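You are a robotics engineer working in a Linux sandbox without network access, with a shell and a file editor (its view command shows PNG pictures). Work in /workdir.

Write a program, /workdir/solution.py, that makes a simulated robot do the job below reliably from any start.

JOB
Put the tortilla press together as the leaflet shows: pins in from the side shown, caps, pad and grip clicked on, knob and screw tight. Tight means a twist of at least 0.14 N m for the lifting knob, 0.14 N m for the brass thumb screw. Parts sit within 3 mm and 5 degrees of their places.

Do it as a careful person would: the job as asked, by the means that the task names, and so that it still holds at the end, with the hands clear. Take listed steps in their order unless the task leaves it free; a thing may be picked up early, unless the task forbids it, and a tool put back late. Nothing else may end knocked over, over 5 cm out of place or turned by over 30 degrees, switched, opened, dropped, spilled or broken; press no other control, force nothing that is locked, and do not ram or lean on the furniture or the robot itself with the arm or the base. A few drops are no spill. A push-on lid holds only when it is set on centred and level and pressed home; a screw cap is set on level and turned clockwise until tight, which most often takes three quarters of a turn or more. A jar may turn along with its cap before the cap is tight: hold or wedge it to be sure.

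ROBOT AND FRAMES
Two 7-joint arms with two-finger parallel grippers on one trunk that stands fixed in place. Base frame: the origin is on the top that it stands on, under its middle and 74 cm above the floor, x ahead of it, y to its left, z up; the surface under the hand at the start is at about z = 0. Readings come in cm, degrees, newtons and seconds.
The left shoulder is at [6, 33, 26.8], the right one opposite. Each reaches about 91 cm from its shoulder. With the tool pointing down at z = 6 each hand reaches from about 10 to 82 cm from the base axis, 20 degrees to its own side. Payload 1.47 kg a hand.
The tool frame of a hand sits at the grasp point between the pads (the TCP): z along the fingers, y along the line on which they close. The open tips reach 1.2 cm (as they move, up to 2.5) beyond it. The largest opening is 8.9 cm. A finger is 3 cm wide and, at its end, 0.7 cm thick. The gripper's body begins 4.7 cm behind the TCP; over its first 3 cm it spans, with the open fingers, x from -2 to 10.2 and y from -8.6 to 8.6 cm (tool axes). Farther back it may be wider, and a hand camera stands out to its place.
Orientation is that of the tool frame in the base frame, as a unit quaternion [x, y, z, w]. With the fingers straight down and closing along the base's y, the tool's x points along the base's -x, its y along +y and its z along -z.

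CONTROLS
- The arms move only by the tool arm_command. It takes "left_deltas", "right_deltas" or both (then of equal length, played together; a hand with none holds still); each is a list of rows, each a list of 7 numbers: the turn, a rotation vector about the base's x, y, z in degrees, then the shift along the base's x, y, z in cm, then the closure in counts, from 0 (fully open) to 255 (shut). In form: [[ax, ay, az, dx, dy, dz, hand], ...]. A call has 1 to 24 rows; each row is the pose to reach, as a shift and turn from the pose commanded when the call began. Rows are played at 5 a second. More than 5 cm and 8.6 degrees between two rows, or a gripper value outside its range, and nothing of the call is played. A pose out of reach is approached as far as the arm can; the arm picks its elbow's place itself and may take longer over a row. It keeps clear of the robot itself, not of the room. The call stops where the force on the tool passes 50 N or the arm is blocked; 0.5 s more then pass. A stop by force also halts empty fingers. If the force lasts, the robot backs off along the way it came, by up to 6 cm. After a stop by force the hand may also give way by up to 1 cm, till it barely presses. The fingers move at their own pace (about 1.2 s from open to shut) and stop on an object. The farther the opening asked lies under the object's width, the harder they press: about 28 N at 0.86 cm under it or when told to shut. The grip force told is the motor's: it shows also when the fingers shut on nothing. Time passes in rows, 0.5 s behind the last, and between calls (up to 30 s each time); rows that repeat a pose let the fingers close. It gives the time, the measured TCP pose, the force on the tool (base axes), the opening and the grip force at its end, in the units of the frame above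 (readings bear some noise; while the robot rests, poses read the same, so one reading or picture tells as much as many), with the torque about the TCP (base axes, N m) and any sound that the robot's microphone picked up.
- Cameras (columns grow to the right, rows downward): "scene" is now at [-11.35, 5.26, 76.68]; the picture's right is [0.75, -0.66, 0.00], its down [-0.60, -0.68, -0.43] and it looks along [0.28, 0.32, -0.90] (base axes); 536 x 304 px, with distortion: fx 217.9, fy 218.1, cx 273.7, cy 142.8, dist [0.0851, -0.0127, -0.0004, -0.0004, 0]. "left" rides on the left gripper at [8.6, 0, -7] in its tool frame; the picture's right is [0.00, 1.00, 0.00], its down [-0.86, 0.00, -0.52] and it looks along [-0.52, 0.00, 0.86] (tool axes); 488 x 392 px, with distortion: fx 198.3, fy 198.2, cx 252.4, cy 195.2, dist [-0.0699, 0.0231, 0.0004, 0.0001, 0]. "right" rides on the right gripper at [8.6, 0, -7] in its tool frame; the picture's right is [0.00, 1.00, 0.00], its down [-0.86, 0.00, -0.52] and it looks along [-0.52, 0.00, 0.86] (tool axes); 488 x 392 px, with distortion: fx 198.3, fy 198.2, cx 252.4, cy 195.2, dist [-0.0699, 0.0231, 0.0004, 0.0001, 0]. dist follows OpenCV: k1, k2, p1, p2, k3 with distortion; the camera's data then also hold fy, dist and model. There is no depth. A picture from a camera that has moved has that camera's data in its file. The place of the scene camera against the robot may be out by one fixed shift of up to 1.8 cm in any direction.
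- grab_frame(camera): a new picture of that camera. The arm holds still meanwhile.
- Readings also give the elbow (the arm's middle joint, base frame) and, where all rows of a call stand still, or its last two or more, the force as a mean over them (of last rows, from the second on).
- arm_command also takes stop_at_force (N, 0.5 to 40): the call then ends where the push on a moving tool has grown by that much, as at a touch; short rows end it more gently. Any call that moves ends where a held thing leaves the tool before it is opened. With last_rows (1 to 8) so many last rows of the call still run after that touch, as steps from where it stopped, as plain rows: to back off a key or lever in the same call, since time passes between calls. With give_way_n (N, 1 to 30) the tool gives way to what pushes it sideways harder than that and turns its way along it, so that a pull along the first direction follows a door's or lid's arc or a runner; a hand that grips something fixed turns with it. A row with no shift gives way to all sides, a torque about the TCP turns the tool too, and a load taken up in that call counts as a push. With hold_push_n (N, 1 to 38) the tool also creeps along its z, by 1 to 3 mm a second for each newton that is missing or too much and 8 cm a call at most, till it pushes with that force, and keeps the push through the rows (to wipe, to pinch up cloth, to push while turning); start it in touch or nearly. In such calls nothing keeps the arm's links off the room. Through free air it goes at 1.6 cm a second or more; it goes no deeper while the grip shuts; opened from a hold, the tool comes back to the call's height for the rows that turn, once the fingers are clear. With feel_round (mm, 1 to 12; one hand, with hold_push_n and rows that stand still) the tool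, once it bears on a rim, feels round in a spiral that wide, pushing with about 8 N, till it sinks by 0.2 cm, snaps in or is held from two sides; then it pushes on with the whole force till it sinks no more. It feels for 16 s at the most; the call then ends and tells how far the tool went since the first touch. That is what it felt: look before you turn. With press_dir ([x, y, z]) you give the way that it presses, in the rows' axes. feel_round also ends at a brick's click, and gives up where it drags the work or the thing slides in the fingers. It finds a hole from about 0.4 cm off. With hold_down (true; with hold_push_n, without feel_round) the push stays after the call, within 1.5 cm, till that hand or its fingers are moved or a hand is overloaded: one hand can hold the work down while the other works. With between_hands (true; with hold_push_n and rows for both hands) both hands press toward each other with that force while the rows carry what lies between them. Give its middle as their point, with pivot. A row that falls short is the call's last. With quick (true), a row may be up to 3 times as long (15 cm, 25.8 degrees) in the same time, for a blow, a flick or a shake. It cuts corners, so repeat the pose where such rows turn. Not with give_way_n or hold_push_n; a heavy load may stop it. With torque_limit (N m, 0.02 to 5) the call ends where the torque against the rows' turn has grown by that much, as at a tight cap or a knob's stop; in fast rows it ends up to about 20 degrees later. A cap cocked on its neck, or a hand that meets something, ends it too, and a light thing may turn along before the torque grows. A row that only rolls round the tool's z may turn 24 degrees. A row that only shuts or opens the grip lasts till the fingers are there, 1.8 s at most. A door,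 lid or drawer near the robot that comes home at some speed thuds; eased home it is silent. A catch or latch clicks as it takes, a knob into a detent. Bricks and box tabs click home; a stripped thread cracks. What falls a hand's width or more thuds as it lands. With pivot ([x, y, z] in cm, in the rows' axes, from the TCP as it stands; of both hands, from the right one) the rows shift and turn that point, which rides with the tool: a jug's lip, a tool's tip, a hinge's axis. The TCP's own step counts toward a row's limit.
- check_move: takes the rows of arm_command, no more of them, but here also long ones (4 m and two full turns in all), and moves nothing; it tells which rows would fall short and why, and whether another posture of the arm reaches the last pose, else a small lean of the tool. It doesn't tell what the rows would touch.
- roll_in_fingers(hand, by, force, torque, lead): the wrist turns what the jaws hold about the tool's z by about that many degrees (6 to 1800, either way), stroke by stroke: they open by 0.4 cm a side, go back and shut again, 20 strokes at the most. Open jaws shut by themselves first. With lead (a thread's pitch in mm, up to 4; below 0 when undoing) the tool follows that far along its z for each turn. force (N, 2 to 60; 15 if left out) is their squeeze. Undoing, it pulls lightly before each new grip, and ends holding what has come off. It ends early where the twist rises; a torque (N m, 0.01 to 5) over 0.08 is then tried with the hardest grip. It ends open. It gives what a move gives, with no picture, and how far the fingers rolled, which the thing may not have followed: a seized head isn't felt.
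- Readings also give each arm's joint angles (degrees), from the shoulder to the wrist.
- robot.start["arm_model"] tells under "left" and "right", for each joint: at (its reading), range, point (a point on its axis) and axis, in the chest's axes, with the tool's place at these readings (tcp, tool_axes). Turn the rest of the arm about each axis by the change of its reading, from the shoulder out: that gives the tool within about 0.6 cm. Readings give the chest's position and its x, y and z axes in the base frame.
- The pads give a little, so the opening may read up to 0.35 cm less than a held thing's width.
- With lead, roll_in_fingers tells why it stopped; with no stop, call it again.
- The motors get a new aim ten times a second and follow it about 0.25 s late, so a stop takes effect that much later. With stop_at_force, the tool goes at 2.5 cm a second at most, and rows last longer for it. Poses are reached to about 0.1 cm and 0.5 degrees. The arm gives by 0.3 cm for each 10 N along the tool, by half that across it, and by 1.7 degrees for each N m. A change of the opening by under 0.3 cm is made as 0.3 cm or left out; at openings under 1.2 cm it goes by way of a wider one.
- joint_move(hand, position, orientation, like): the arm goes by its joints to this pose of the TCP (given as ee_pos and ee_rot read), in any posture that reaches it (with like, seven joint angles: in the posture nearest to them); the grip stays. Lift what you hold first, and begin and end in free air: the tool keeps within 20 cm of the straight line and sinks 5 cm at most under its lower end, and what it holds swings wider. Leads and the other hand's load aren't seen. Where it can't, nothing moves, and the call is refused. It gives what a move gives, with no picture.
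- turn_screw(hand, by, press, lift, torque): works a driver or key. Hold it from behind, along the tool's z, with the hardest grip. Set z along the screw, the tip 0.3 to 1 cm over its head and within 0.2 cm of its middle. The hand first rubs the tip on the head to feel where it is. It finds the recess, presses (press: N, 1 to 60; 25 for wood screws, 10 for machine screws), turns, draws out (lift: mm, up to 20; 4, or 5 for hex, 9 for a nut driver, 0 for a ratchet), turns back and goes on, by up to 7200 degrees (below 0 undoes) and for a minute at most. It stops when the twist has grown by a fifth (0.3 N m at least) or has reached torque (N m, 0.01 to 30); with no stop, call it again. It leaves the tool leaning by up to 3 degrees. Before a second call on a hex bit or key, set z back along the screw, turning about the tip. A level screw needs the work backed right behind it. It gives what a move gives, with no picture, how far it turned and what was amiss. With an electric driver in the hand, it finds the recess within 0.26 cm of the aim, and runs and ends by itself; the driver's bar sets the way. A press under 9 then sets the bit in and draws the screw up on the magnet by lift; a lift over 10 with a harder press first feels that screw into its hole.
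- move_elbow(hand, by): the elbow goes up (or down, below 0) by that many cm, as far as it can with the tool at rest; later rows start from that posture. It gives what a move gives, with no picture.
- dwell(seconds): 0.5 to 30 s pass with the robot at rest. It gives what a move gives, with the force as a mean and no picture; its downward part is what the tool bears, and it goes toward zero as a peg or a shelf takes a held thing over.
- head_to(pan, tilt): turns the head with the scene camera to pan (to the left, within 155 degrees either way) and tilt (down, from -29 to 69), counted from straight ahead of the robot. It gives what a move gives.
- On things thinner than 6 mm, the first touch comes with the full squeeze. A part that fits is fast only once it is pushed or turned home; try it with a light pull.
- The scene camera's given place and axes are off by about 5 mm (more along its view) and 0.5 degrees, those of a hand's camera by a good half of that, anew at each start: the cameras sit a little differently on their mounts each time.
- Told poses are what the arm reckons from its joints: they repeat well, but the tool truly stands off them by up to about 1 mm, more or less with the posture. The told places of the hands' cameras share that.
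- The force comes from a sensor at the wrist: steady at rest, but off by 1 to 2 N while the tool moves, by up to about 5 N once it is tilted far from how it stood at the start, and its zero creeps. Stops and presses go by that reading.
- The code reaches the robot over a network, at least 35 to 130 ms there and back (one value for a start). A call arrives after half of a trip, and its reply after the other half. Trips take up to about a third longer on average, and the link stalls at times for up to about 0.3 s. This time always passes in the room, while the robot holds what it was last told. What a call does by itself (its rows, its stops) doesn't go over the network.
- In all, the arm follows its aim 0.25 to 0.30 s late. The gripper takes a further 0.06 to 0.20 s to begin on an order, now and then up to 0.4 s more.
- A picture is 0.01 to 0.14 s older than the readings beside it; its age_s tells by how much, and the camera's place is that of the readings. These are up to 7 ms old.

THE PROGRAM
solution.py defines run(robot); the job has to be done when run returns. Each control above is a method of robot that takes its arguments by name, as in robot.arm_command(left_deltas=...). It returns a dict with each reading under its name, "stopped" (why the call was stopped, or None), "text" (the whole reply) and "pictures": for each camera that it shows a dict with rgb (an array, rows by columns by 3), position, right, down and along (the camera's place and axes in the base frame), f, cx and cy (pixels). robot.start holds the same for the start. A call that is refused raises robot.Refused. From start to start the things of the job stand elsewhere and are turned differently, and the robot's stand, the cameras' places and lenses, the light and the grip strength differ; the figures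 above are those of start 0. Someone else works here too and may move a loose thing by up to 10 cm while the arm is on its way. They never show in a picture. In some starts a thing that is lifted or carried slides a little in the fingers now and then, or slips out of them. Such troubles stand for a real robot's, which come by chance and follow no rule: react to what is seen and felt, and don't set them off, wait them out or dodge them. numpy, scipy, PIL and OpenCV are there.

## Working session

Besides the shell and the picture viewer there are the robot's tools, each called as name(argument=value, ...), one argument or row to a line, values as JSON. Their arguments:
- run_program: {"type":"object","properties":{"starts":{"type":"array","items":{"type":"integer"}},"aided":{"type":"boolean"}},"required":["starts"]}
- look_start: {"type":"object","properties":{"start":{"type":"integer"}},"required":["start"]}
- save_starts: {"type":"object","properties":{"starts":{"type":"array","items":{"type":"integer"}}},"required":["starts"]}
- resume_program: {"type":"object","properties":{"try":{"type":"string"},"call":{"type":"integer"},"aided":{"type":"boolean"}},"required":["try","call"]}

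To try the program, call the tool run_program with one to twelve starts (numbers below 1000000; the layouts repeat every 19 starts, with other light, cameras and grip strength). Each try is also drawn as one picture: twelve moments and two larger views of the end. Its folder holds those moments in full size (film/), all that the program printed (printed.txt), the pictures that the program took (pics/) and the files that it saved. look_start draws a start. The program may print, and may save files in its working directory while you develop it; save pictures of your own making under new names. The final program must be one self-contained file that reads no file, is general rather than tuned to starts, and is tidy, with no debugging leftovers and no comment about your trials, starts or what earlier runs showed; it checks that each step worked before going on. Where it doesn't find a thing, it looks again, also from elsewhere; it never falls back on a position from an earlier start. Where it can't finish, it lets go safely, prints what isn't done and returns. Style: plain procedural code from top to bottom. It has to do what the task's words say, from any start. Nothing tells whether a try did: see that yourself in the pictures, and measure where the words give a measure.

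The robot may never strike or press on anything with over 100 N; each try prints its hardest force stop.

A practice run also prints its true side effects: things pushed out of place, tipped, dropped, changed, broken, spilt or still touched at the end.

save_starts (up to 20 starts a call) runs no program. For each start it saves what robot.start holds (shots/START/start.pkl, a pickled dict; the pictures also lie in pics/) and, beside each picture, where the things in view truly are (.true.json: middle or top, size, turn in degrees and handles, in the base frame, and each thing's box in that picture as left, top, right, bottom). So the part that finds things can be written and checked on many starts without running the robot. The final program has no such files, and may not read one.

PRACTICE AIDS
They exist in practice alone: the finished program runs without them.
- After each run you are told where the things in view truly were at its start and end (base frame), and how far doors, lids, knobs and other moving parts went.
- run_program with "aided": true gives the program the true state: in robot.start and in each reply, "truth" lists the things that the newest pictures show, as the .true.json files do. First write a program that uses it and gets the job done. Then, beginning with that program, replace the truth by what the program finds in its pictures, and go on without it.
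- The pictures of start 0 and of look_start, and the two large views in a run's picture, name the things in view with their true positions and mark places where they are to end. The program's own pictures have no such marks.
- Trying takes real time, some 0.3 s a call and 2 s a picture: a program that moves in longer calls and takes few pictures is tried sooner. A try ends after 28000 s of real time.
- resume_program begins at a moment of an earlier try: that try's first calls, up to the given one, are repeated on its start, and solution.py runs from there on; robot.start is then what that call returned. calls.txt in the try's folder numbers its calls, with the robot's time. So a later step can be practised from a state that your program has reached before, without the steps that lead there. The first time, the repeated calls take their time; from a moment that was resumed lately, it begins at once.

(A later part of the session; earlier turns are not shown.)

```bash
cd /workdir && sed -n 1,700p solution.py
```

```text
"""Assembles the tortilla press in the order of its leaflet. Lengths are in cm, angles in degrees."""
import itertools

import cv2
import numpy as np
from scipy.spatial.transform import Rotation

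X, Y, Z = np.eye(3)
inverse = np.linalg.inv


# ---------------------------------------------------------------- geometry

def unit(v):
    v = np.asarray(v, float)
    return v / (np.linalg.norm(v, axis=-1, keepdims=True) + 1e-12)


def turn(axis, degrees):
    return Rotation.from_rotvec(unit(axis) * np.radians(degrees)).as_matrix()


def frame(position=(0, 0, 0), axes=np.eye(3)):
    T = np.eye(4)
    T[:3, :3], T[:3, 3] = axes, position
    return T


def flat(x, y, yaw, z=0.0):
    return frame((x, y, z), turn(Z, yaw))


def shifted(T, vector):
    return frame(vector) @ T


def at(T, points):
    return np.asarray(points, float) @ T[:3, :3].T + T[:3, 3]


def nudge(step):
    """The frame of a small shift (cm) and turn (radians)."""
    return frame(step[:3], Rotation.from_rotvec(step[3:]).as_matrix())


def heading(v):
    return float(np.degrees(np.arctan2(v[1], v[0])))


def wrap(degrees):
    return (degrees + 180.0) % 360.0 - 180.0


def angle(a, b):
    return float(np.degrees(np.arccos(np.clip(unit(a) @ unit(b), -1, 1))))


def rotation_between(A, B):
    return np.degrees(Rotation.from_matrix(B[:3, :3] @ A[:3, :3].T).as_rotvec())


def axes_about(z, x=None):
    """Axes with the given z, and x as near to the given one as it can be."""
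    z = unit(z)
    x = np.eye(3)[np.argmin(abs(z))] if x is None else np.asarray(x, float)
    x = unit(x - z * (x @ z))
    return np.column_stack([x, np.cross(z, x), z])


# ---------------------------------------------------------------- shapes
# A part is a list of convex pieces. Each has sharp edges (points with their directions), planes that
# bound it, for hiding what lies behind, and, if it is round, the data for its outline.

SPACING = 0.2


def line(a, b):
    a, b = np.array(a, float), np.array(b, float)
    n = max(2, int(np.linalg.norm(b - a) / SPACING + 0.37))
    return {"points": a + np.outer((np.arange(n) + 0.5) / n, b - a), "along": np.tile(unit(b - a), (n, 1))}


def ring(centre, normal, radius, first=0.0, last=360.0):
    u, v, _ = axes_about(normal).T
    n = int(np.clip(np.radians(last - first) * radius / SPACING + 0.37, 14, 150))
    t = np.radians(first + (last - first) * (np.arange(n) + 0.5) / n)[:, None]
    return {"points": np.array(centre, float) + radius * (np.cos(t) * u + np.sin(t) * v),
            "along": np.cos(t) * v - np.sin(t) * u}


def joined(edges, **more):
    return {"points": np.vstack([np.zeros((0, 3))] + [e["points"] for e in edges]),
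            "along": np.vstack([np.zeros((0, 3))] + [e["along"] for e in edges]), **more}


def prism(section, x0, x1, edges=True):
    """A convex anticlockwise section in y and z, drawn out along x."""
    lines, planes = [], [[1, 0, 0, x1], [-1, 0, 0, -x0]]
    for a, b in zip(section, section[1:] + section[:1]):
        normal = unit([0, b[1] - a[1], a[0] - b[0]])
        planes.append([*normal, normal[1:] @ a])
        lines += [line((x0, *a), (x1, *a)), line((x0, *a), (x0, *b)), line((x1, *a), (x1, *b))]
    corners = np.array([(x, *corner) for corner in section for x in (x0, x1)], float)
    return joined(lines if edges else [], planes=np.array(planes, float), corners=corners)


def block(x0, x1, y0, y1, z0, z1, edges=True):
    return prism([(y0, z0), (y1, z0), (y1, z1), (y0, z1)], min(x0, x1), max(x0, x1), edges)


def rod(a, b, ra, rb=None, ends=(True, True)):
    a, b, rb = np.array(a, float), np.array(b, float), ra if rb is None else rb
    u, v, w = axes_about(b - a).T
    sides = 32 if ra > 3 else 16
    t = np.linspace(0, 2 * np.pi, sides, endpoint=False)[:, None]
    out = np.cos(t) * u + np.sin(t) * v
    normals = unit(out + w * (ra - rb) / np.linalg.norm(b - a))
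    planes = np.c_[normals, np.sum(normals * (a + out * ra * np.cos(np.pi / sides)), axis=1)]
    planes = np.vstack([planes, [*w, w @ b], [*-w, -w @ a]])
    rims = [ring(c, w, r) for c, r, wanted in zip((a, b), (ra, rb), ends) if wanted]
    return joined(rims, planes=planes, corners=np.vstack([a + ra * out, b + rb * out]), round=(a, b, ra, rb))


def upright(x, y, z0, z1, r0, r1=None, ends=(True, True)):
    return rod((x, y, z0), (x, y, z1), r0, r1, ends)


def placed(part, T):
    """A part's pieces in those axes in which its frame is T."""
    pieces = []
    for piece in part:
        pieces.append({"points": at(T, piece["points"]), "along": piece["along"] @ T[:3, :3].T})
        if "planes" in piece:
            normals = piece["planes"][:, :3] @ T[:3, :3].T
            pieces[-1].update(planes=np.c_[normals, piece["planes"][:, 3] + normals @ T[:3, 3]], corners=at(T, piece["corners"]))
        if "round" in piece:
            pieces[-1]["round"] = (*at(T, piece["round"][:2]), *piece["round"][2:])
    return pieces


def edges_from(part, eye):
    """The sharp edges of a part, and the outlines of its round pieces as seen from the eye."""
    edges = list(part)
    for piece in part:
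        if "round" in piece:
            a, b, ra, rb = piece["round"]
            u, v, w = axes_about(b - a, eye - a).T
            lean = (ra - rb) / np.linalg.norm(b - a)
            c = np.clip((ra - lean * (eye - a) @ w) / max((eye - a) @ u, 1e-6), -1, 1)
            for side in (-1, 1):
                out = c * u + side * np.sqrt(1 - c * c) * v
                edges.append(line(a + ra * out, b + rb * out))
    edges = joined(edges)
    return edges["points"], edges["along"]


def hidden_by(part, eye, points):
    hidden = np.zeros(len(points), bool)
    for piece in part:
        if "planes" in piece:
            normals, limits = piece["planes"][:, :3], piece["planes"][:, 3] - 0.025
            rate = (eye - points) @ normals.T
            cut = (limits - points @ normals.T) / np.where(abs(rate) < 1e-9, 1e-9, rate)
            enter = np.where(rate <= -1e-9, cut, 0).max(axis=1)
            leave = np.where(rate > -1e-9, cut, 1).min(axis=1)
            hidden |= np.maximum(enter, 0) < leave
    return hidden


# ---------------------------------------------------------------- the parts
# The press has its origin under the middle of the base; y points to the plate's hinge, x to the liner's tab.
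# Round parts have their origin at the end that goes on first, and z pointing away from it.

HINGE_Y, HINGE_Z, LUG_X = 9.6, 3.6, 2.9
BOARD_TOP = 0.8
OPEN_GAP = 8.9


def base_shape():
    part = [upright(0, 0, 0.5, 2.15, 7.8, ends=(True, False)), ring((0, 0, 2.56), Z, 7.8, 14, 346),
            ring((0, 0, 2.56), Z, 7.13, 14, 346)]
    for end in (-1, 1):
        top, half = (3.33, LUG_X) if end > 0 else (3.44, 2.73)
        part += [block(-LUG_X, LUG_X, *sorted((end * 7.0, end * 11.4)), 0.5, 2.4, edges=False),
                 block(-LUG_X, LUG_X, *sorted((end * 10.85, end * 11.4)), 2.3, 3.33, edges=False),
                 line((-half, end * 11.4, top), (half, end * 11.4, top)),
                 line((-half, end * 10.85, top), (half, end * 10.85, top)),
                 line((-LUG_X, end * 11.4, 0.5), (LUG_X, end * 11.4, 0.5))]
        for side in (-1, 1):
            inner, outer, y = side * 1.89, side * 2.89, end * HINGE_Y
            part += [line((side * half, end * 11.4, top), (side * half, end * 10.85, top)),
                     line((outer, end * 11.4, 0.5), (outer, end * 11.4, 3.33)),
                     line((outer, end * 7.3, 0.5), (outer, end * 11.4, 0.5)),
                     line((outer, end * 7.3, 2.4), (outer, end * 8.4, 2.4)),
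                     line((outer, end * 8.4, 2.4), (inner, end * 8.4, 2.4)),
                     rod((inner, y, HINGE_Z), (outer, y, HINGE_Z), 1.18, ends=(False, False)),
                     block(inner, outer, y - 1.18, y + 1.18, 2.3, HINGE_Z, edges=False)]
            for x in (inner, outer):
                part += [ring((x, y, HINGE_Z), X, 1.18, 0, 180), ring((x, y, HINGE_Z), X, 0.44),
                         line((x, end * 8.42, 2.4), (x, end * 8.42, HINGE_Z))]
    return part


def board_shape():
    part = [block(-10.5, 10.5, -14, 14, 0, BOARD_TOP), block(-8.4, -6.7, 6.2, 7.2, BOARD_TOP, 5.2, edges=False),
            upright(6.4, 10.8, BOARD_TOP, 2.05, 0.9, ends=(False, True))]
    part += [block(x - 0.3, x + 0.3, y - 0.7, y + 0.7, BOARD_TOP, 2.1, edges=False) for x in (-0.55, 3.8) for y in (-11.42, -6.42)]
    part += [block(8.5, 8.95, y - 0.1, y + 0.1, BOARD_TOP, 1.8, edges=False) for y in (-12.42, -10.42, -7.42, -5.42)]
    return part + [block(x - 0.1, x + 0.1, y - 0.3, y + 0.3, BOARD_TOP, 1.8, edges=False) for x in (-2.15, 0.45) for y in (3.1, 8.4)]


def barrel(y, z):
    return [rod((-1.8, y, z), (1.8, y, z), 1.19), ring((-1.8, y, z), X, 0.43), ring((1.8, y, z), X, 0.43)]


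def bore(z, radius):
    return ring((0, 0, z), Z, radius)


SHAPES = {
    "base": base_shape(),
    "liner": [upright(0, 0, 0, 0.35, 7.0, ends=(False, False)), ring((0, 0, 0.35), Z, 7.0, 13.5, 346.5),
              line((6.85, 1.6, 0.35), (8.6, 1.6, 0.35)), line((6.85, -1.6, 0.35), (8.6, -1.6, 0.35)),
              block(8.62, 9.98, -1.6, 1.6, 0, 2.4)],
    "plate": [upright(0, 0, 0, 0.58, 7.8, ends=(False, True)), block(-0.55, 0.55, -5.45, 7.4, 0.55, 2.07),
              upright(0, 0, 0.58, 2.16, 1.2), upright(0, 0, 2.16, 3.05, 0.37),
              upright(-5, -2.2, 0.58, 1.12, 0.79), upright(-5, -2.2, 1.12, 2.26, 0.24),
              upright(5, -2.2, 0.58, 1.85, 0.9), ring((5, -2.2, 1.85), Z, 0.3),
              block(-1.8, 1.8, 7.0, 9.2, 0.2, 1.28)] + barrel(HINGE_Y, 1.1),
    "lever": [prism([(2.37, 2.62), (12.5, 2.62), (12.5, 3.87), (1.13, 3.87)], -0.68, 0.68),
              prism([(-0.45, 0.8), (1.03, 0.8), (2.37, 2.62), (1.13, 3.87)], -0.68, 0.68),
              rod((0, 12.5, 3.25), (0, 19.36, 3.25), 0.59, ends=(False, False)),
              rod((0, 19.36, 3.25), (0, 19.65, 3.25), 0.59, 0.4, ends=(False, True))] + barrel(0, 0),
    "pin": [upright(0, 0, 0, 0.35, 0.14, 0.28, ends=(True, False)), upright(0, 0, 0.35, 7.3, 0.28, ends=(False, False)),
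            upright(0, 0, 7.3, 9.1, 0.78)],
    "cap": [upright(0, 0, 0, 1.78, 0.79), bore(0, 0.36)],
    "grip": [upright(0, 0, 0, 7.5, 1.09), upright(0, 0, 7.5, 7.8, 1.09, 0.82, ends=(False, True)), bore(0, 0.73)],
    "pad": [upright(0, 0, 0, 1.27, 1.2), upright(0, 0, 1.27, 1.4, 1.2, 1.05, ends=(False, False)), bore(0, 0.45)],
    "knob": [upright(0, 0, 0, 1.6, 0.78), upright(0, 0, 1.6, 2.6, 1.39),
             upright(0, 0, 2.6, 2.9, 1.39, 1.1, ends=(False, True)), bore(0, 0.3)],
    "screw": [upright(0, 0, 0, 1.0, 0.27), upright(0, 0, 1.0, 1.5, 0.6), upright(0, 0, 1.5, 2.62, 1.25)],
    "board": board_shape(),
}
PLAIN = {**SHAPES, "pin": [upright(0, 0, 7.3, 9.1, 0.62)]}   # what shows its own colour: the rest of a pin mirrors the table
CORNERS = {kind: np.vstack([piece["corners"] for piece in part if "corners" in piece]) for kind, part in SHAPES.items()}
MIDDLE = {kind: (points.min(axis=0) + points.max(axis=0)) / 2 for kind, points in CORNERS.items()}
COLOUR = {"base": "red", "board": "brown", "liner": "white", "plate": "metal", "lever": "metal", "pin": "metal",
          "cap": "blue", "grip": "dark", "pad": "white", "knob": "dark", "screw": "gold"}
BULK = {**MIDDLE, "knob": 2.0 * Z, "screw": 1.95 * Z}   # the middle of what shows most
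FACE = {"cap": 0.6, "pad": 0.8}   # the radius at which an end face shows round the hole
# The parts that look much the same either way round, each with the frame that swaps its ends.
END_FOR_END = {kind: frame(2 * MIDDLE[kind], turn(X, 180)) for kind in ("cap", "grip")}
# The tilts of the axis at which a round part can lie at rest, and some at which it may lean on something.
RESTS = {"pin": (85.5,), "cap": (90, 0, 180), "grip": (90,), "pad": (0, 180, 90), "knob": (0, 180, 90, 69),
         "screw": (0, 180, 90, 57)}
LEANS = {"pin": (68, 103), "grip": (68, 112), "knob": (160,), "screw": (160,)}

# Each part's place in the press: the part that bears it, and its frame there.
SEATS = {
    "liner": ("base", frame((0, 0, 2.2))),
    "plate": ("base", frame((0, 0, 2.55))),
    "back pin": ("base", frame((4.3, HINGE_Y, HINGE_Z), axes_about(-X, Z))),
    "back cap": ("base", frame((3.05, HINGE_Y, HINGE_Z), axes_about(X, Z))),
    "pad": ("plate", frame((0, 0, 2.16))),
    "knob": ("plate", frame((-5, -2.2, 1.12))),
    "screw": ("plate", frame((5, -2.2, 0.85))),
    "lever": ("base", frame((0, -HINGE_Y, HINGE_Z))),
    "front pin": ("base", frame((4.3, -HINGE_Y, HINGE_Z), axes_about(-X, Z))),
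    "front cap": ("base", frame((3.05, -HINGE_Y, HINGE_Z), axes_about(X, Z))),
    "grip": ("lever", frame((0, 12.45, 3.25), axes_about(Y, Z))),
}
# The cradles of the parts board.
CRADLES = {
    "lever": frame((-7.55, -10.5, 2.0)),
    "grip": frame((-0.85, 1.8, 1.9), axes_about(Y, Z)),
    "back pin": frame((6.35, -6.42, 2.1), axes_about(-X, Z)),
    "front pin": frame((6.35, -11.42, 2.1), axes_about(-X, Z)),
    "back cap": frame((7.95, -6.42, 1.6), axes_about(X, Z)),
    "front cap": frame((7.95, -11.42, 1.6), axes_about(X, Z)),
}


def kind_of(name):
    return name.split()[-1]


def shape_of(name):
    return SHAPES[kind_of(name)]


def middle_of(name, T):
    return at(T, MIDDLE[kind_of(name)])


def resting(name, middle, yaw, tilt=0.0, floor=0.0):
    """The frame of a part that lies on a floor with its middle over a point."""
    kind = kind_of(name)
    R = turn(Z, yaw) @ turn(Y, tilt) @ turn(X, -11.2 if kind == "lever" else 0)
    lowest = 0.0 if kind == "base" else (CORNERS[kind] @ R[2]).min()
    return frame((*(np.asarray(middle)[:2] - (R @ MIDDLE[kind])[:2]), floor - lowest), R)


def rest_of(name, T):
    return min(RESTS.get(kind_of(name), (0,)), key=lambda tilt: abs(tilt - angle(T[:3, 2], Z)))


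def tip_reach(opening):
    """How far the finger tips reach beyond the tool's origin."""
    return np.sqrt(5.5 ** 2 - (3.55 - (OPEN_GAP - opening) / 2) ** 2) - 3.0


def finger_shapes(opening):
    """The pads, with their edges, and the rest of the gripper as far as it hides things."""
    tip, part = tip_reach(opening), []
    for side in (-1, 1):
        y = side * opening / 2
        part += [block(-1.5, 1.5, *sorted((y, y + side * 0.72)), tip - 3.7, tip),
                 block(-1.2, 1.2, *sorted((y + side * 0.3, y + side * 1.4)), tip - 5.0, tip - 1.6, edges=False),
                 block(-1.8, 1.8, *sorted((y + side * 0.1, y + side * 2.2)), -5.0, tip - 3.4, edges=False),
                 block(-1.8, 1.8, *sorted((y + side * 0.5, y + side * 5.0)), -7.0, -2.9, edges=False)]
    return part + [block(-2.3, 2.3, -5.5, 5.5, -8, -4.5, edges=False)]


# ---------------------------------------------------------------- cameras

MOUNT = {}   # each hand camera's frame in its tool's axes


def make_view(picture, camera, tool_frame, opening, robot_parts, loads):
    told = Rotation.from_matrix(np.column_stack([picture["right"], picture["down"], picture["along"]])).as_matrix()
    MOUNT.setdefault(camera, inverse(tool_frame) @ frame(picture["position"], told))
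< truncated lines 332-429 >
...eld=False):
    """Moves a part's frame till its edges lie on those of the pictures. Gives the frame and the share that do.

    For a held part, the frame and the pivot are given in the tool's axes."""
    total, share = np.zeros(6), 0.0
    for reach in reaches:
        H, g, met = np.diag(1 / freedom ** 2), -total / freedom ** 2, []
        for view in views:
            carrier = view["tool"] if held else np.eye(4)
            points, uv, normals = seen_edges(view, part, carrier @ T, [*others, *([] if held else view["loads"])])
            if len(points) < 6:
                continue
            offsets, strengths = edge_offsets(view, uv, normals, reach)
            J = slopes(view, inverse(eye_of(view)) @ carrier @ pivot, at(inverse(pivot) @ T, points), uv, normals)
            weights = edge_weights(offsets, strengths, reach) * 0.5
            H, g = H + J.T @ (J * weights[:, None]), g + J.T @ (weights * offsets)
            met.append((abs(offsets) < 1.1) & (strengths > 4))
        if not met:
            return T, 0.0
        step = np.linalg.solve(H, g)
        T, total, share = pivot @ nudge(step) @ inverse(pivot) @ T, total + step, float(np.concatenate(met).mean())
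    return T, share


def finger_edges(opening):
    """Points and directions of those edges of the fingers that stand out against the room."""
    tip, y, edges = tip_reach(opening) - 0.208, opening / 2 + 0.018, []
    ends = [((-1.2, y, tip + 0.096), (1.2, y, tip + 0.096)), ((-1.514, y, tip - 3.3), (-1.514, y, tip - 0.4)),
            ((1.5, y + 0.3, tip), (1.5, y + 0.6, tip)), ((1.5, y + 0.679, tip - 1.3), (1.5, y + 0.679, tip - 0.2))]
    if opening < 6:
        ends += [((1.2, y + 1.182, tip - 3.0), (1.2, y + 1.182, tip - 2.1)),
                 ((1.2, y + 0.95, tip - 1.461), (1.2, y + 1.1, tip - 1.461))]
    for mirror in ([1, 1, 1], [1, -1, 1]):
        edges += [line(np.multiply(a, mirror), np.multiply(b, mirror)) for a, b in ends]
    return joined(edges)


def fit_mount(views):
    """How a camera truly sits on its hand, from the hand's own fingers. Gives its frame and the share of edges met."""
    told = MOUNT[views[0]["camera"]]
    spread, best = np.array([0.25, 0.25, 0.3, 0.004, 0.004, 0.004]), (told, 0.0)
    for start in itertools.product((0, -0.4, 0.4, -0.8, 0.8), repeat=3):
        error = np.r_[start, 0, 0, 0]
        for reach in (*WIDE, 1.5):
            H, g, met = np.diag(1 / spread ** 2), -error / spread ** 2, []
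            for view in views:
                local, edges = inverse(told @ nudge(error)), finger_edges(view["gap"])
                points = at(local, edges["points"])
                uv = pixels(view, points)
                normals = unit(pixels(view, at(local, edges["points"] + 0.01 * edges["along"])) - uv)[:, ::-1] * [1, -1]
                offsets, strengths = edge_offsets(view, uv, normals, reach)
                J, weights = -slopes(view, np.eye(4), points, uv, normals), 2 * edge_weights(offsets, strengths, reach)
                H, g = H + J.T @ (J * weights[:, None]), g + J.T @ (weights * offsets)
                met.append(np.exp(-(offsets / 0.7) ** 2) * (strengths > 4))
            error = error + np.linalg.solve(H, g)
        best = max(best, (told @ nudge(error), np.concatenate(met).mean()), key=lambda result: result[1])
    return best


# ---------------------------------------------------------------- the arms' geometry

HANDS = ("left", "right")
OTHER = {"left": "right", "right": "left"}
SHOULDER = {"left": np.array([6.0, 33.0, 26.8]), "right": np.array([6.0, -33.0, 26.8])}
LINKS = np.array([[0, 0, 0], [0, 0, 0], [0, 0, 29.3], [5.25, 0, 0], [-7.75, 0, 34.25], [0, 0, 0], [-7.6, 0, 9.7]])
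JOINT_LOW = np.array([-171, -112, -171, 1, -171, -91, -171.0])
JOINT_HIGH = np.array([171, 114, 171, 178.5, 171, 174, 171.0])


def chain(hand, joints):
    """For rows of joint angles: the tool's frames, and the place and axis of each joint."""
    side = -1.0 if hand == "left" else 1.0
    R, p, places, axes = np.tile(np.eye(3), (len(joints), 1, 1)), SHOULDER[hand], [], []
    for i, angles in enumerate(np.radians(joints).T):
        p, axis = p + R @ LINKS[i], Y if i % 2 else Z * side
        places.append(p)
        axes.append(R @ axis)
        R = R @ Rotation.from_rotvec(np.outer(angles, axis)).as_matrix()
    tools = np.tile(np.eye(4), (len(joints), 1, 1))
    tools[:, :3, :3], tools[:, :3, 3] = R * [-1, -1, 1], p + R[:, :, 2] * 15.0
    return tools, np.stack(places, axis=1), np.stack(axes, axis=1)


def postures(hand, tools):
    """Joint angles, with the elbow up, for each of some tool frames; and which of the frames they reach."""
    side = -1.0 if hand == "left" else 1.0
    wrist = tools[:, :3, 3] - tools[:, :3, 2] * 24.7 - SHOULDER[hand]
    q = np.tile([0, -10, 0, 120, 0, 70, 0.0], (len(tools), 1))
    q[:, 0] = side * np.degrees(np.arctan2(wrist[:, 1], wrist[:, 0]))
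    rest = chain(hand, q)[0][:, :3, :3].transpose(0, 2, 1) @ tools[:, :3, :3]
    q[:, 6] = side * np.degrees(np.arctan2(rest[:, 1, 0] - rest[:, 0, 1], rest[:, 0, 0] + rest[:, 1, 1]))
    for count in range(32):
        reached, places, axes = chain(hand, q)
        turns = Rotation.from_matrix(tools[:, :3, :3] @ reached[:, :3, :3].transpose(0, 2, 1)).as_rotvec()
        error = np.c_[tools[:, :3, 3] - reached[:, :3, 3], 20 * turns]
        J = np.concatenate([np.cross(axes, reached[:, None, :3, 3] - places), 20 * axes], axis=2)
        if count > 20:
            J *= ((q > JOINT_LOW) & (q < JOINT_HIGH))[:, :, None]
        solver = J @ np.linalg.inv(J.transpose(0, 2, 1) @ J + 0.3 * np.eye(6))
        step = np.degrees(solver @ error[:, :, None])
        if count < 18:
            step += (np.eye(7) - solver @ J.transpose(0, 2, 1)) @ (q * [0, 0, -0.5, 0, -0.1, 0, 0])[:, :, None]
        q = q + step[:, :, 0] / np.maximum(1, abs(step).max(axis=1) / 20)
        q[:, 6] = wrap(q[:, 6])
        q = np.clip(q, JOINT_LOW, JOINT_HIGH)
    return q, np.linalg.norm(error, axis=1) < 0.05


def pointing_down(position, yaw, lean=0.0):
    """The tool pointing down with its camera towards yaw, its tip swung away from that side by lean."""
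    return frame(position, turn(Z, yaw) @ turn(Y, lean) @ np.diag([1.0, -1.0, -1.0]))


def robot_shapes(joints, viewer):
    """The trunk and the arms, roughly, as they may show in the picture of one hand's camera."""
    part = [upright(0, 0, 0, 8, 5.8), rod((0, 0, 8), (-3, 0, 25), 4.5), rod((-3, 0, 25), (-6, 0, 45), 4.5)]
    for hand in HANDS:
        tools, places, _ = chain(hand, np.array([joints[hand]], float))
        foot, links = SHOULDER[hand] * [1, 1, 0], places[0]
        bones = [(foot, links[1], 5.6), (links[1], links[2], 8), (links[3], links[4], 6.5)]
        if hand != viewer:
            bones.append((links[5], tools[0, :3, 3], 11))
        part.append(upright(foot[0], foot[1], 0, 1.5, 6.8))
        part += [rod(a + (b - a) * k / 4, a + (b - a) * (k + 1) / 4, r) for a, b, r in bones for k in range(4)]
    return part


# ---------------------------------------------------------------- finding parts by their colours

CELL = 0.25
CORNER = np.array([-15.0, -60.0])
GRID = np.stack(np.meshgrid(np.arange(380), np.arange(680), indexing="ij"), axis=-1) * CELL + CORNER
WOOD = {}


def cells(points):
    """Row and column indices of points in the maps of the table."""
    index = np.rint((np.asarray(points)[..., :2] - CORNER) / CELL).astype(np.int32)
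    return np.clip(index[..., 0], 0, GRID.shape[0] - 1), np.clip(index[..., 1], 0, GRID.shape[1] - 1)


def fill_hull(image, uv, value):
    hull = cv2.convexHull(np.rint(uv * 8).astype(np.int32))
    cv2.fillConvexPoly(image, hull, float(value), shift=3)


def covered(view, part, T):
    """The pixels that a shape covers."""
    mask, local = np.zeros(view["rgb"].shape[:2], np.uint8), inverse(eye_of(view)) @ T
    for piece in part:
        if "corners" in piece and at(local, piece["corners"])[:, 2].min() > 1.5:
            fill_hull(mask, pixels(view, at(local, piece["corners"])), 1)
    return mask


def grown(mask, by):
    return cv2.dilate(mask, cv2.getStructuringElement(cv2.MORPH_ELLIPSE, (2 * by + 1, 2 * by + 1)))


def ramp(values, start, end):
    return np.clip((values - start) / (end - start), 0, 1)


def colours(view):
    """How much each pixel looks like each sort of surface, judged against the table's wood; and which show the room."""
    if "colours" not in view:
        own = [covered(view, part, T) for part, T in (view["hand"], (view["robot"], np.eye(4)), *view["loads"])]
        room = 1 - grown(np.max(own, axis=0), 3)
        red, green, blue = np.log(view["soft"] + 6).transpose(2, 0, 1)
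        tones = np.stack([green, red - green, green - blue], axis=-1)
        wood = WOOD.get(view["camera"], np.array([4.8, 0.2, 0.35]))
        for tolerance in ([0.7, 0.1, 0.12], [0.3, 0.05, 0.06]):
            alike = (abs(tones - wood) < tolerance).all(axis=-1) & (room > 0)
            if alike.mean() > 0.04:
                bright = tones[alike][tones[alike][:, 0] > np.percentile(tones[alike][:, 0], 90) - 0.35]
                wood = np.median(bright, axis=0)
        WOOD.setdefault(view["camera"], wood)
        light, warm, yellow = (tones - wood).transpose(2, 0, 1)
        grey = ramp(warm, -0.05, -0.12) * ramp(yellow, -0.12, -0.21) * ramp(yellow, -0.62, -0.5)
        glint = ramp(view["soft"][..., 0], 225, 245) * ramp(yellow, -0.1, 0.05) * ramp(light, 0.4, 0.55)
        view["colours"] = {
            "room": room.astype(np.float32), "light": light,
            "white": grey * ramp(light, -0.25, 0.1), "metal": grey * ramp(light, -0.7, -0.4), "dark": grey * ramp(light, -0.15, -0.45),
            "gold": np.maximum(ramp(yellow, 0.15, 0.35) * ramp(abs(warm), 0.2, 0.13), glint),
            "blue": ramp(yellow, -0.48, -0.62), "red": ramp(warm - yellow, 0.3, 0.45) * ramp(yellow, -0.05, -0.12),
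            "wood": ramp(abs(warm), 0.12, 0.07) * ramp(abs(yellow), 0.2, 0.12) * ramp(light, -0.6, -0.35),
            "brown": ramp(abs(warm - 0.05), 0.14, 0.09) * ramp(abs(yellow + 0.09), 0.16, 0.1) * ramp(light, -0.15, -0.35)}
    return view["colours"]


def shows(view, point):
    local = at(inverse(eye_of(view)), [point])
    uv = pixels(view, local)
    return bool(local[0, 2] > 2 and in_picture(view, uv, 8)[0] and sample(colours(view)["room"], uv[None])[0, 0] > 0.5)


def from_above(views, sorts, height):
    """Maps of some sorts of surface on a level plane, and of where any view shows that plane."""
    sums = np.zeros(GRID.shape[:2] + (len(sorts) + 1,), np.float32)
    plane = np.dstack([GRID, np.full(GRID.shape[:2], height)])
    for view in views:
        local = at(inverse(eye_of(view)), plane)
        uv, tones = pixels(view, local), colours(view)
        steep = (eye_of(view)[2, 3] - height) / np.linalg.norm(local, axis=-1)
        weight = sample(tones["room"], uv) * in_picture(view, uv) * (local[..., 2] > 2) * steep ** 8
        sums += np.dstack([sample(tones[sort], uv) * weight for sort in sorts] + [weight])
    seen = sums[..., -1] > 1e-3
    return [sums[..., i] / np.maximum(sums[..., -1], 1e-3) * seen for i in range(len(sorts))], seen.astype(np.float32)


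def likely_places(name, views, allowed, count):
    """The middles and yaws at which the outline of a part fits its colour best, seen from above."""
    kind = kind_of(name)
    small = kind in ("cap", "pad", "knob", "screw")
    discs = [disc for disc in ("liner", "plate") if BEARER.get(disc) == name]
    sorts = {COLOUR[member] for member in [kind] + discs}
    pieces = shape_of(name) + [piece for disc in discs for piece in placed(SHAPES[disc], SEATS[disc][1])]
    (wood, brown, *own), seen = from_above(views, ("wood", "brown", *sorts), 0.8 if kind in ("liner", "plate", "board") else 1.6)
    own, half = np.minimum(sum(own), 1), int((np.ptp(CORNERS[kind], axis=0).max() * 0.65 + 2.5) / CELL)
    best, best_yaw = np.full(own.shape, -9.0, np.float32), np.zeros(own.shape)
    for yaw in [0] if small else range(0, 360, 10):
        inside, T = np.zeros((2 * half + 1,) * 2, np.uint8), resting(name, (0, 0), yaw, RESTS.get(kind, (0,))[0])
        for piece in pieces:
            if "corners" in piece:
                fill_hull(inside, at(T, piece["corners"])[:, 1::-1] / CELL + half, 1)
        around = grown(inside, 6) - grown(inside, 2)
        if small:
            inside = 1 - grown(1 - inside, 1)
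        share = [cv2.filter2D(layer, -1, (mask / mask.sum()).astype(np.float32), borderType=cv2.BORDER_CONSTANT)
                 for layer, mask in ((own, inside), (seen, inside), (own, around), (np.minimum(wood + brown, 1), around), (seen, around))]
        score = share[0] / np.maximum(share[1], 0.7) + (0.5 * share[3] - share[2]) / np.maximum(share[4], 0.5)
        best, best_yaw = np.maximum(best, score), np.where(score > best, yaw, best_yaw)
    best[~allowed] = -9
    places = []
    for _ in range(count):
        peak = np.unravel_index(best.argmax(), best.shape)
        if best[peak] > 0.5:
            places.append((GRID[peak], best_yaw[peak], float(best[peak])))
        best[np.linalg.norm(GRID - GRID[peak], axis=-1) < (3 if small else 8)] = -9
    return places


def colour_match(name, T, views):
    """How much more of the part's colour lies inside its outline than around it."""
    inner, outer = [], []
    for view in views:
        tones, mask = colours(view), covered(view, PLAIN[kind_of(name)], T)
        free = tones["room"] > 0
        for part, place in borne_by(name, T):
            free &= covered(view, part, place) == 0
        own = tones[COLOUR[kind_of(name)]]
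        inner.append(own[free & (grown(1 - mask, 1) == 0)])
        outer.append(own[free & (grown(mask, 4) > grown(mask, 1))])
    inner, outer = np.concatenate(inner), np.concatenate(outer)
    return float(inner.mean() - outer.mean()) if min(len(inner), len(outer)) > 5 else 0.0


def ends_match(name, T, views):
    """Above zero where the part's open end shows a hole and its closed end none, below zero the other way round."""
    kind, votes = kind_of(name), []
    for view, outward in itertools.product(views, (-1, 1)) if kind in FACE else ():
        eye, centre = eye_of(view)[:3, 3], at(T, Z * CORNERS[kind][:, 2].max() * (outward > 0))
        facing, (up, across, _) = unit(eye - centre) @ T[:3, 2] * outward, axes_about(T[:3, 2], eye - centre).T
        spots = np.array([centre + up * rise + across * side for rise in (-0.12, 0, 0.12) for side in (-FACE[kind], FACE[kind], -0.1, 0.1)])
        uv, in_hand = project(view, spots), inverse(view["tool"])
        if facing > 0.2 and in_picture(view, uv).all() and not hidden_by(view["hand"][0], at(in_hand, eye), at(in_hand, spots)).any():
            light = sample(colours(view)["light"], uv[None]).reshape(3, 4)
            hole = ramp((light[:, :2].min(axis=1) - light[:, 2:].mean(axis=1)).max(), 0.12, 0.35)
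            votes.append(-outward * (hole - (1 - hole) * ramp(facing, 0.2, 0.8)))
    return float(np.clip(np.sum(votes), -1, 1))
```

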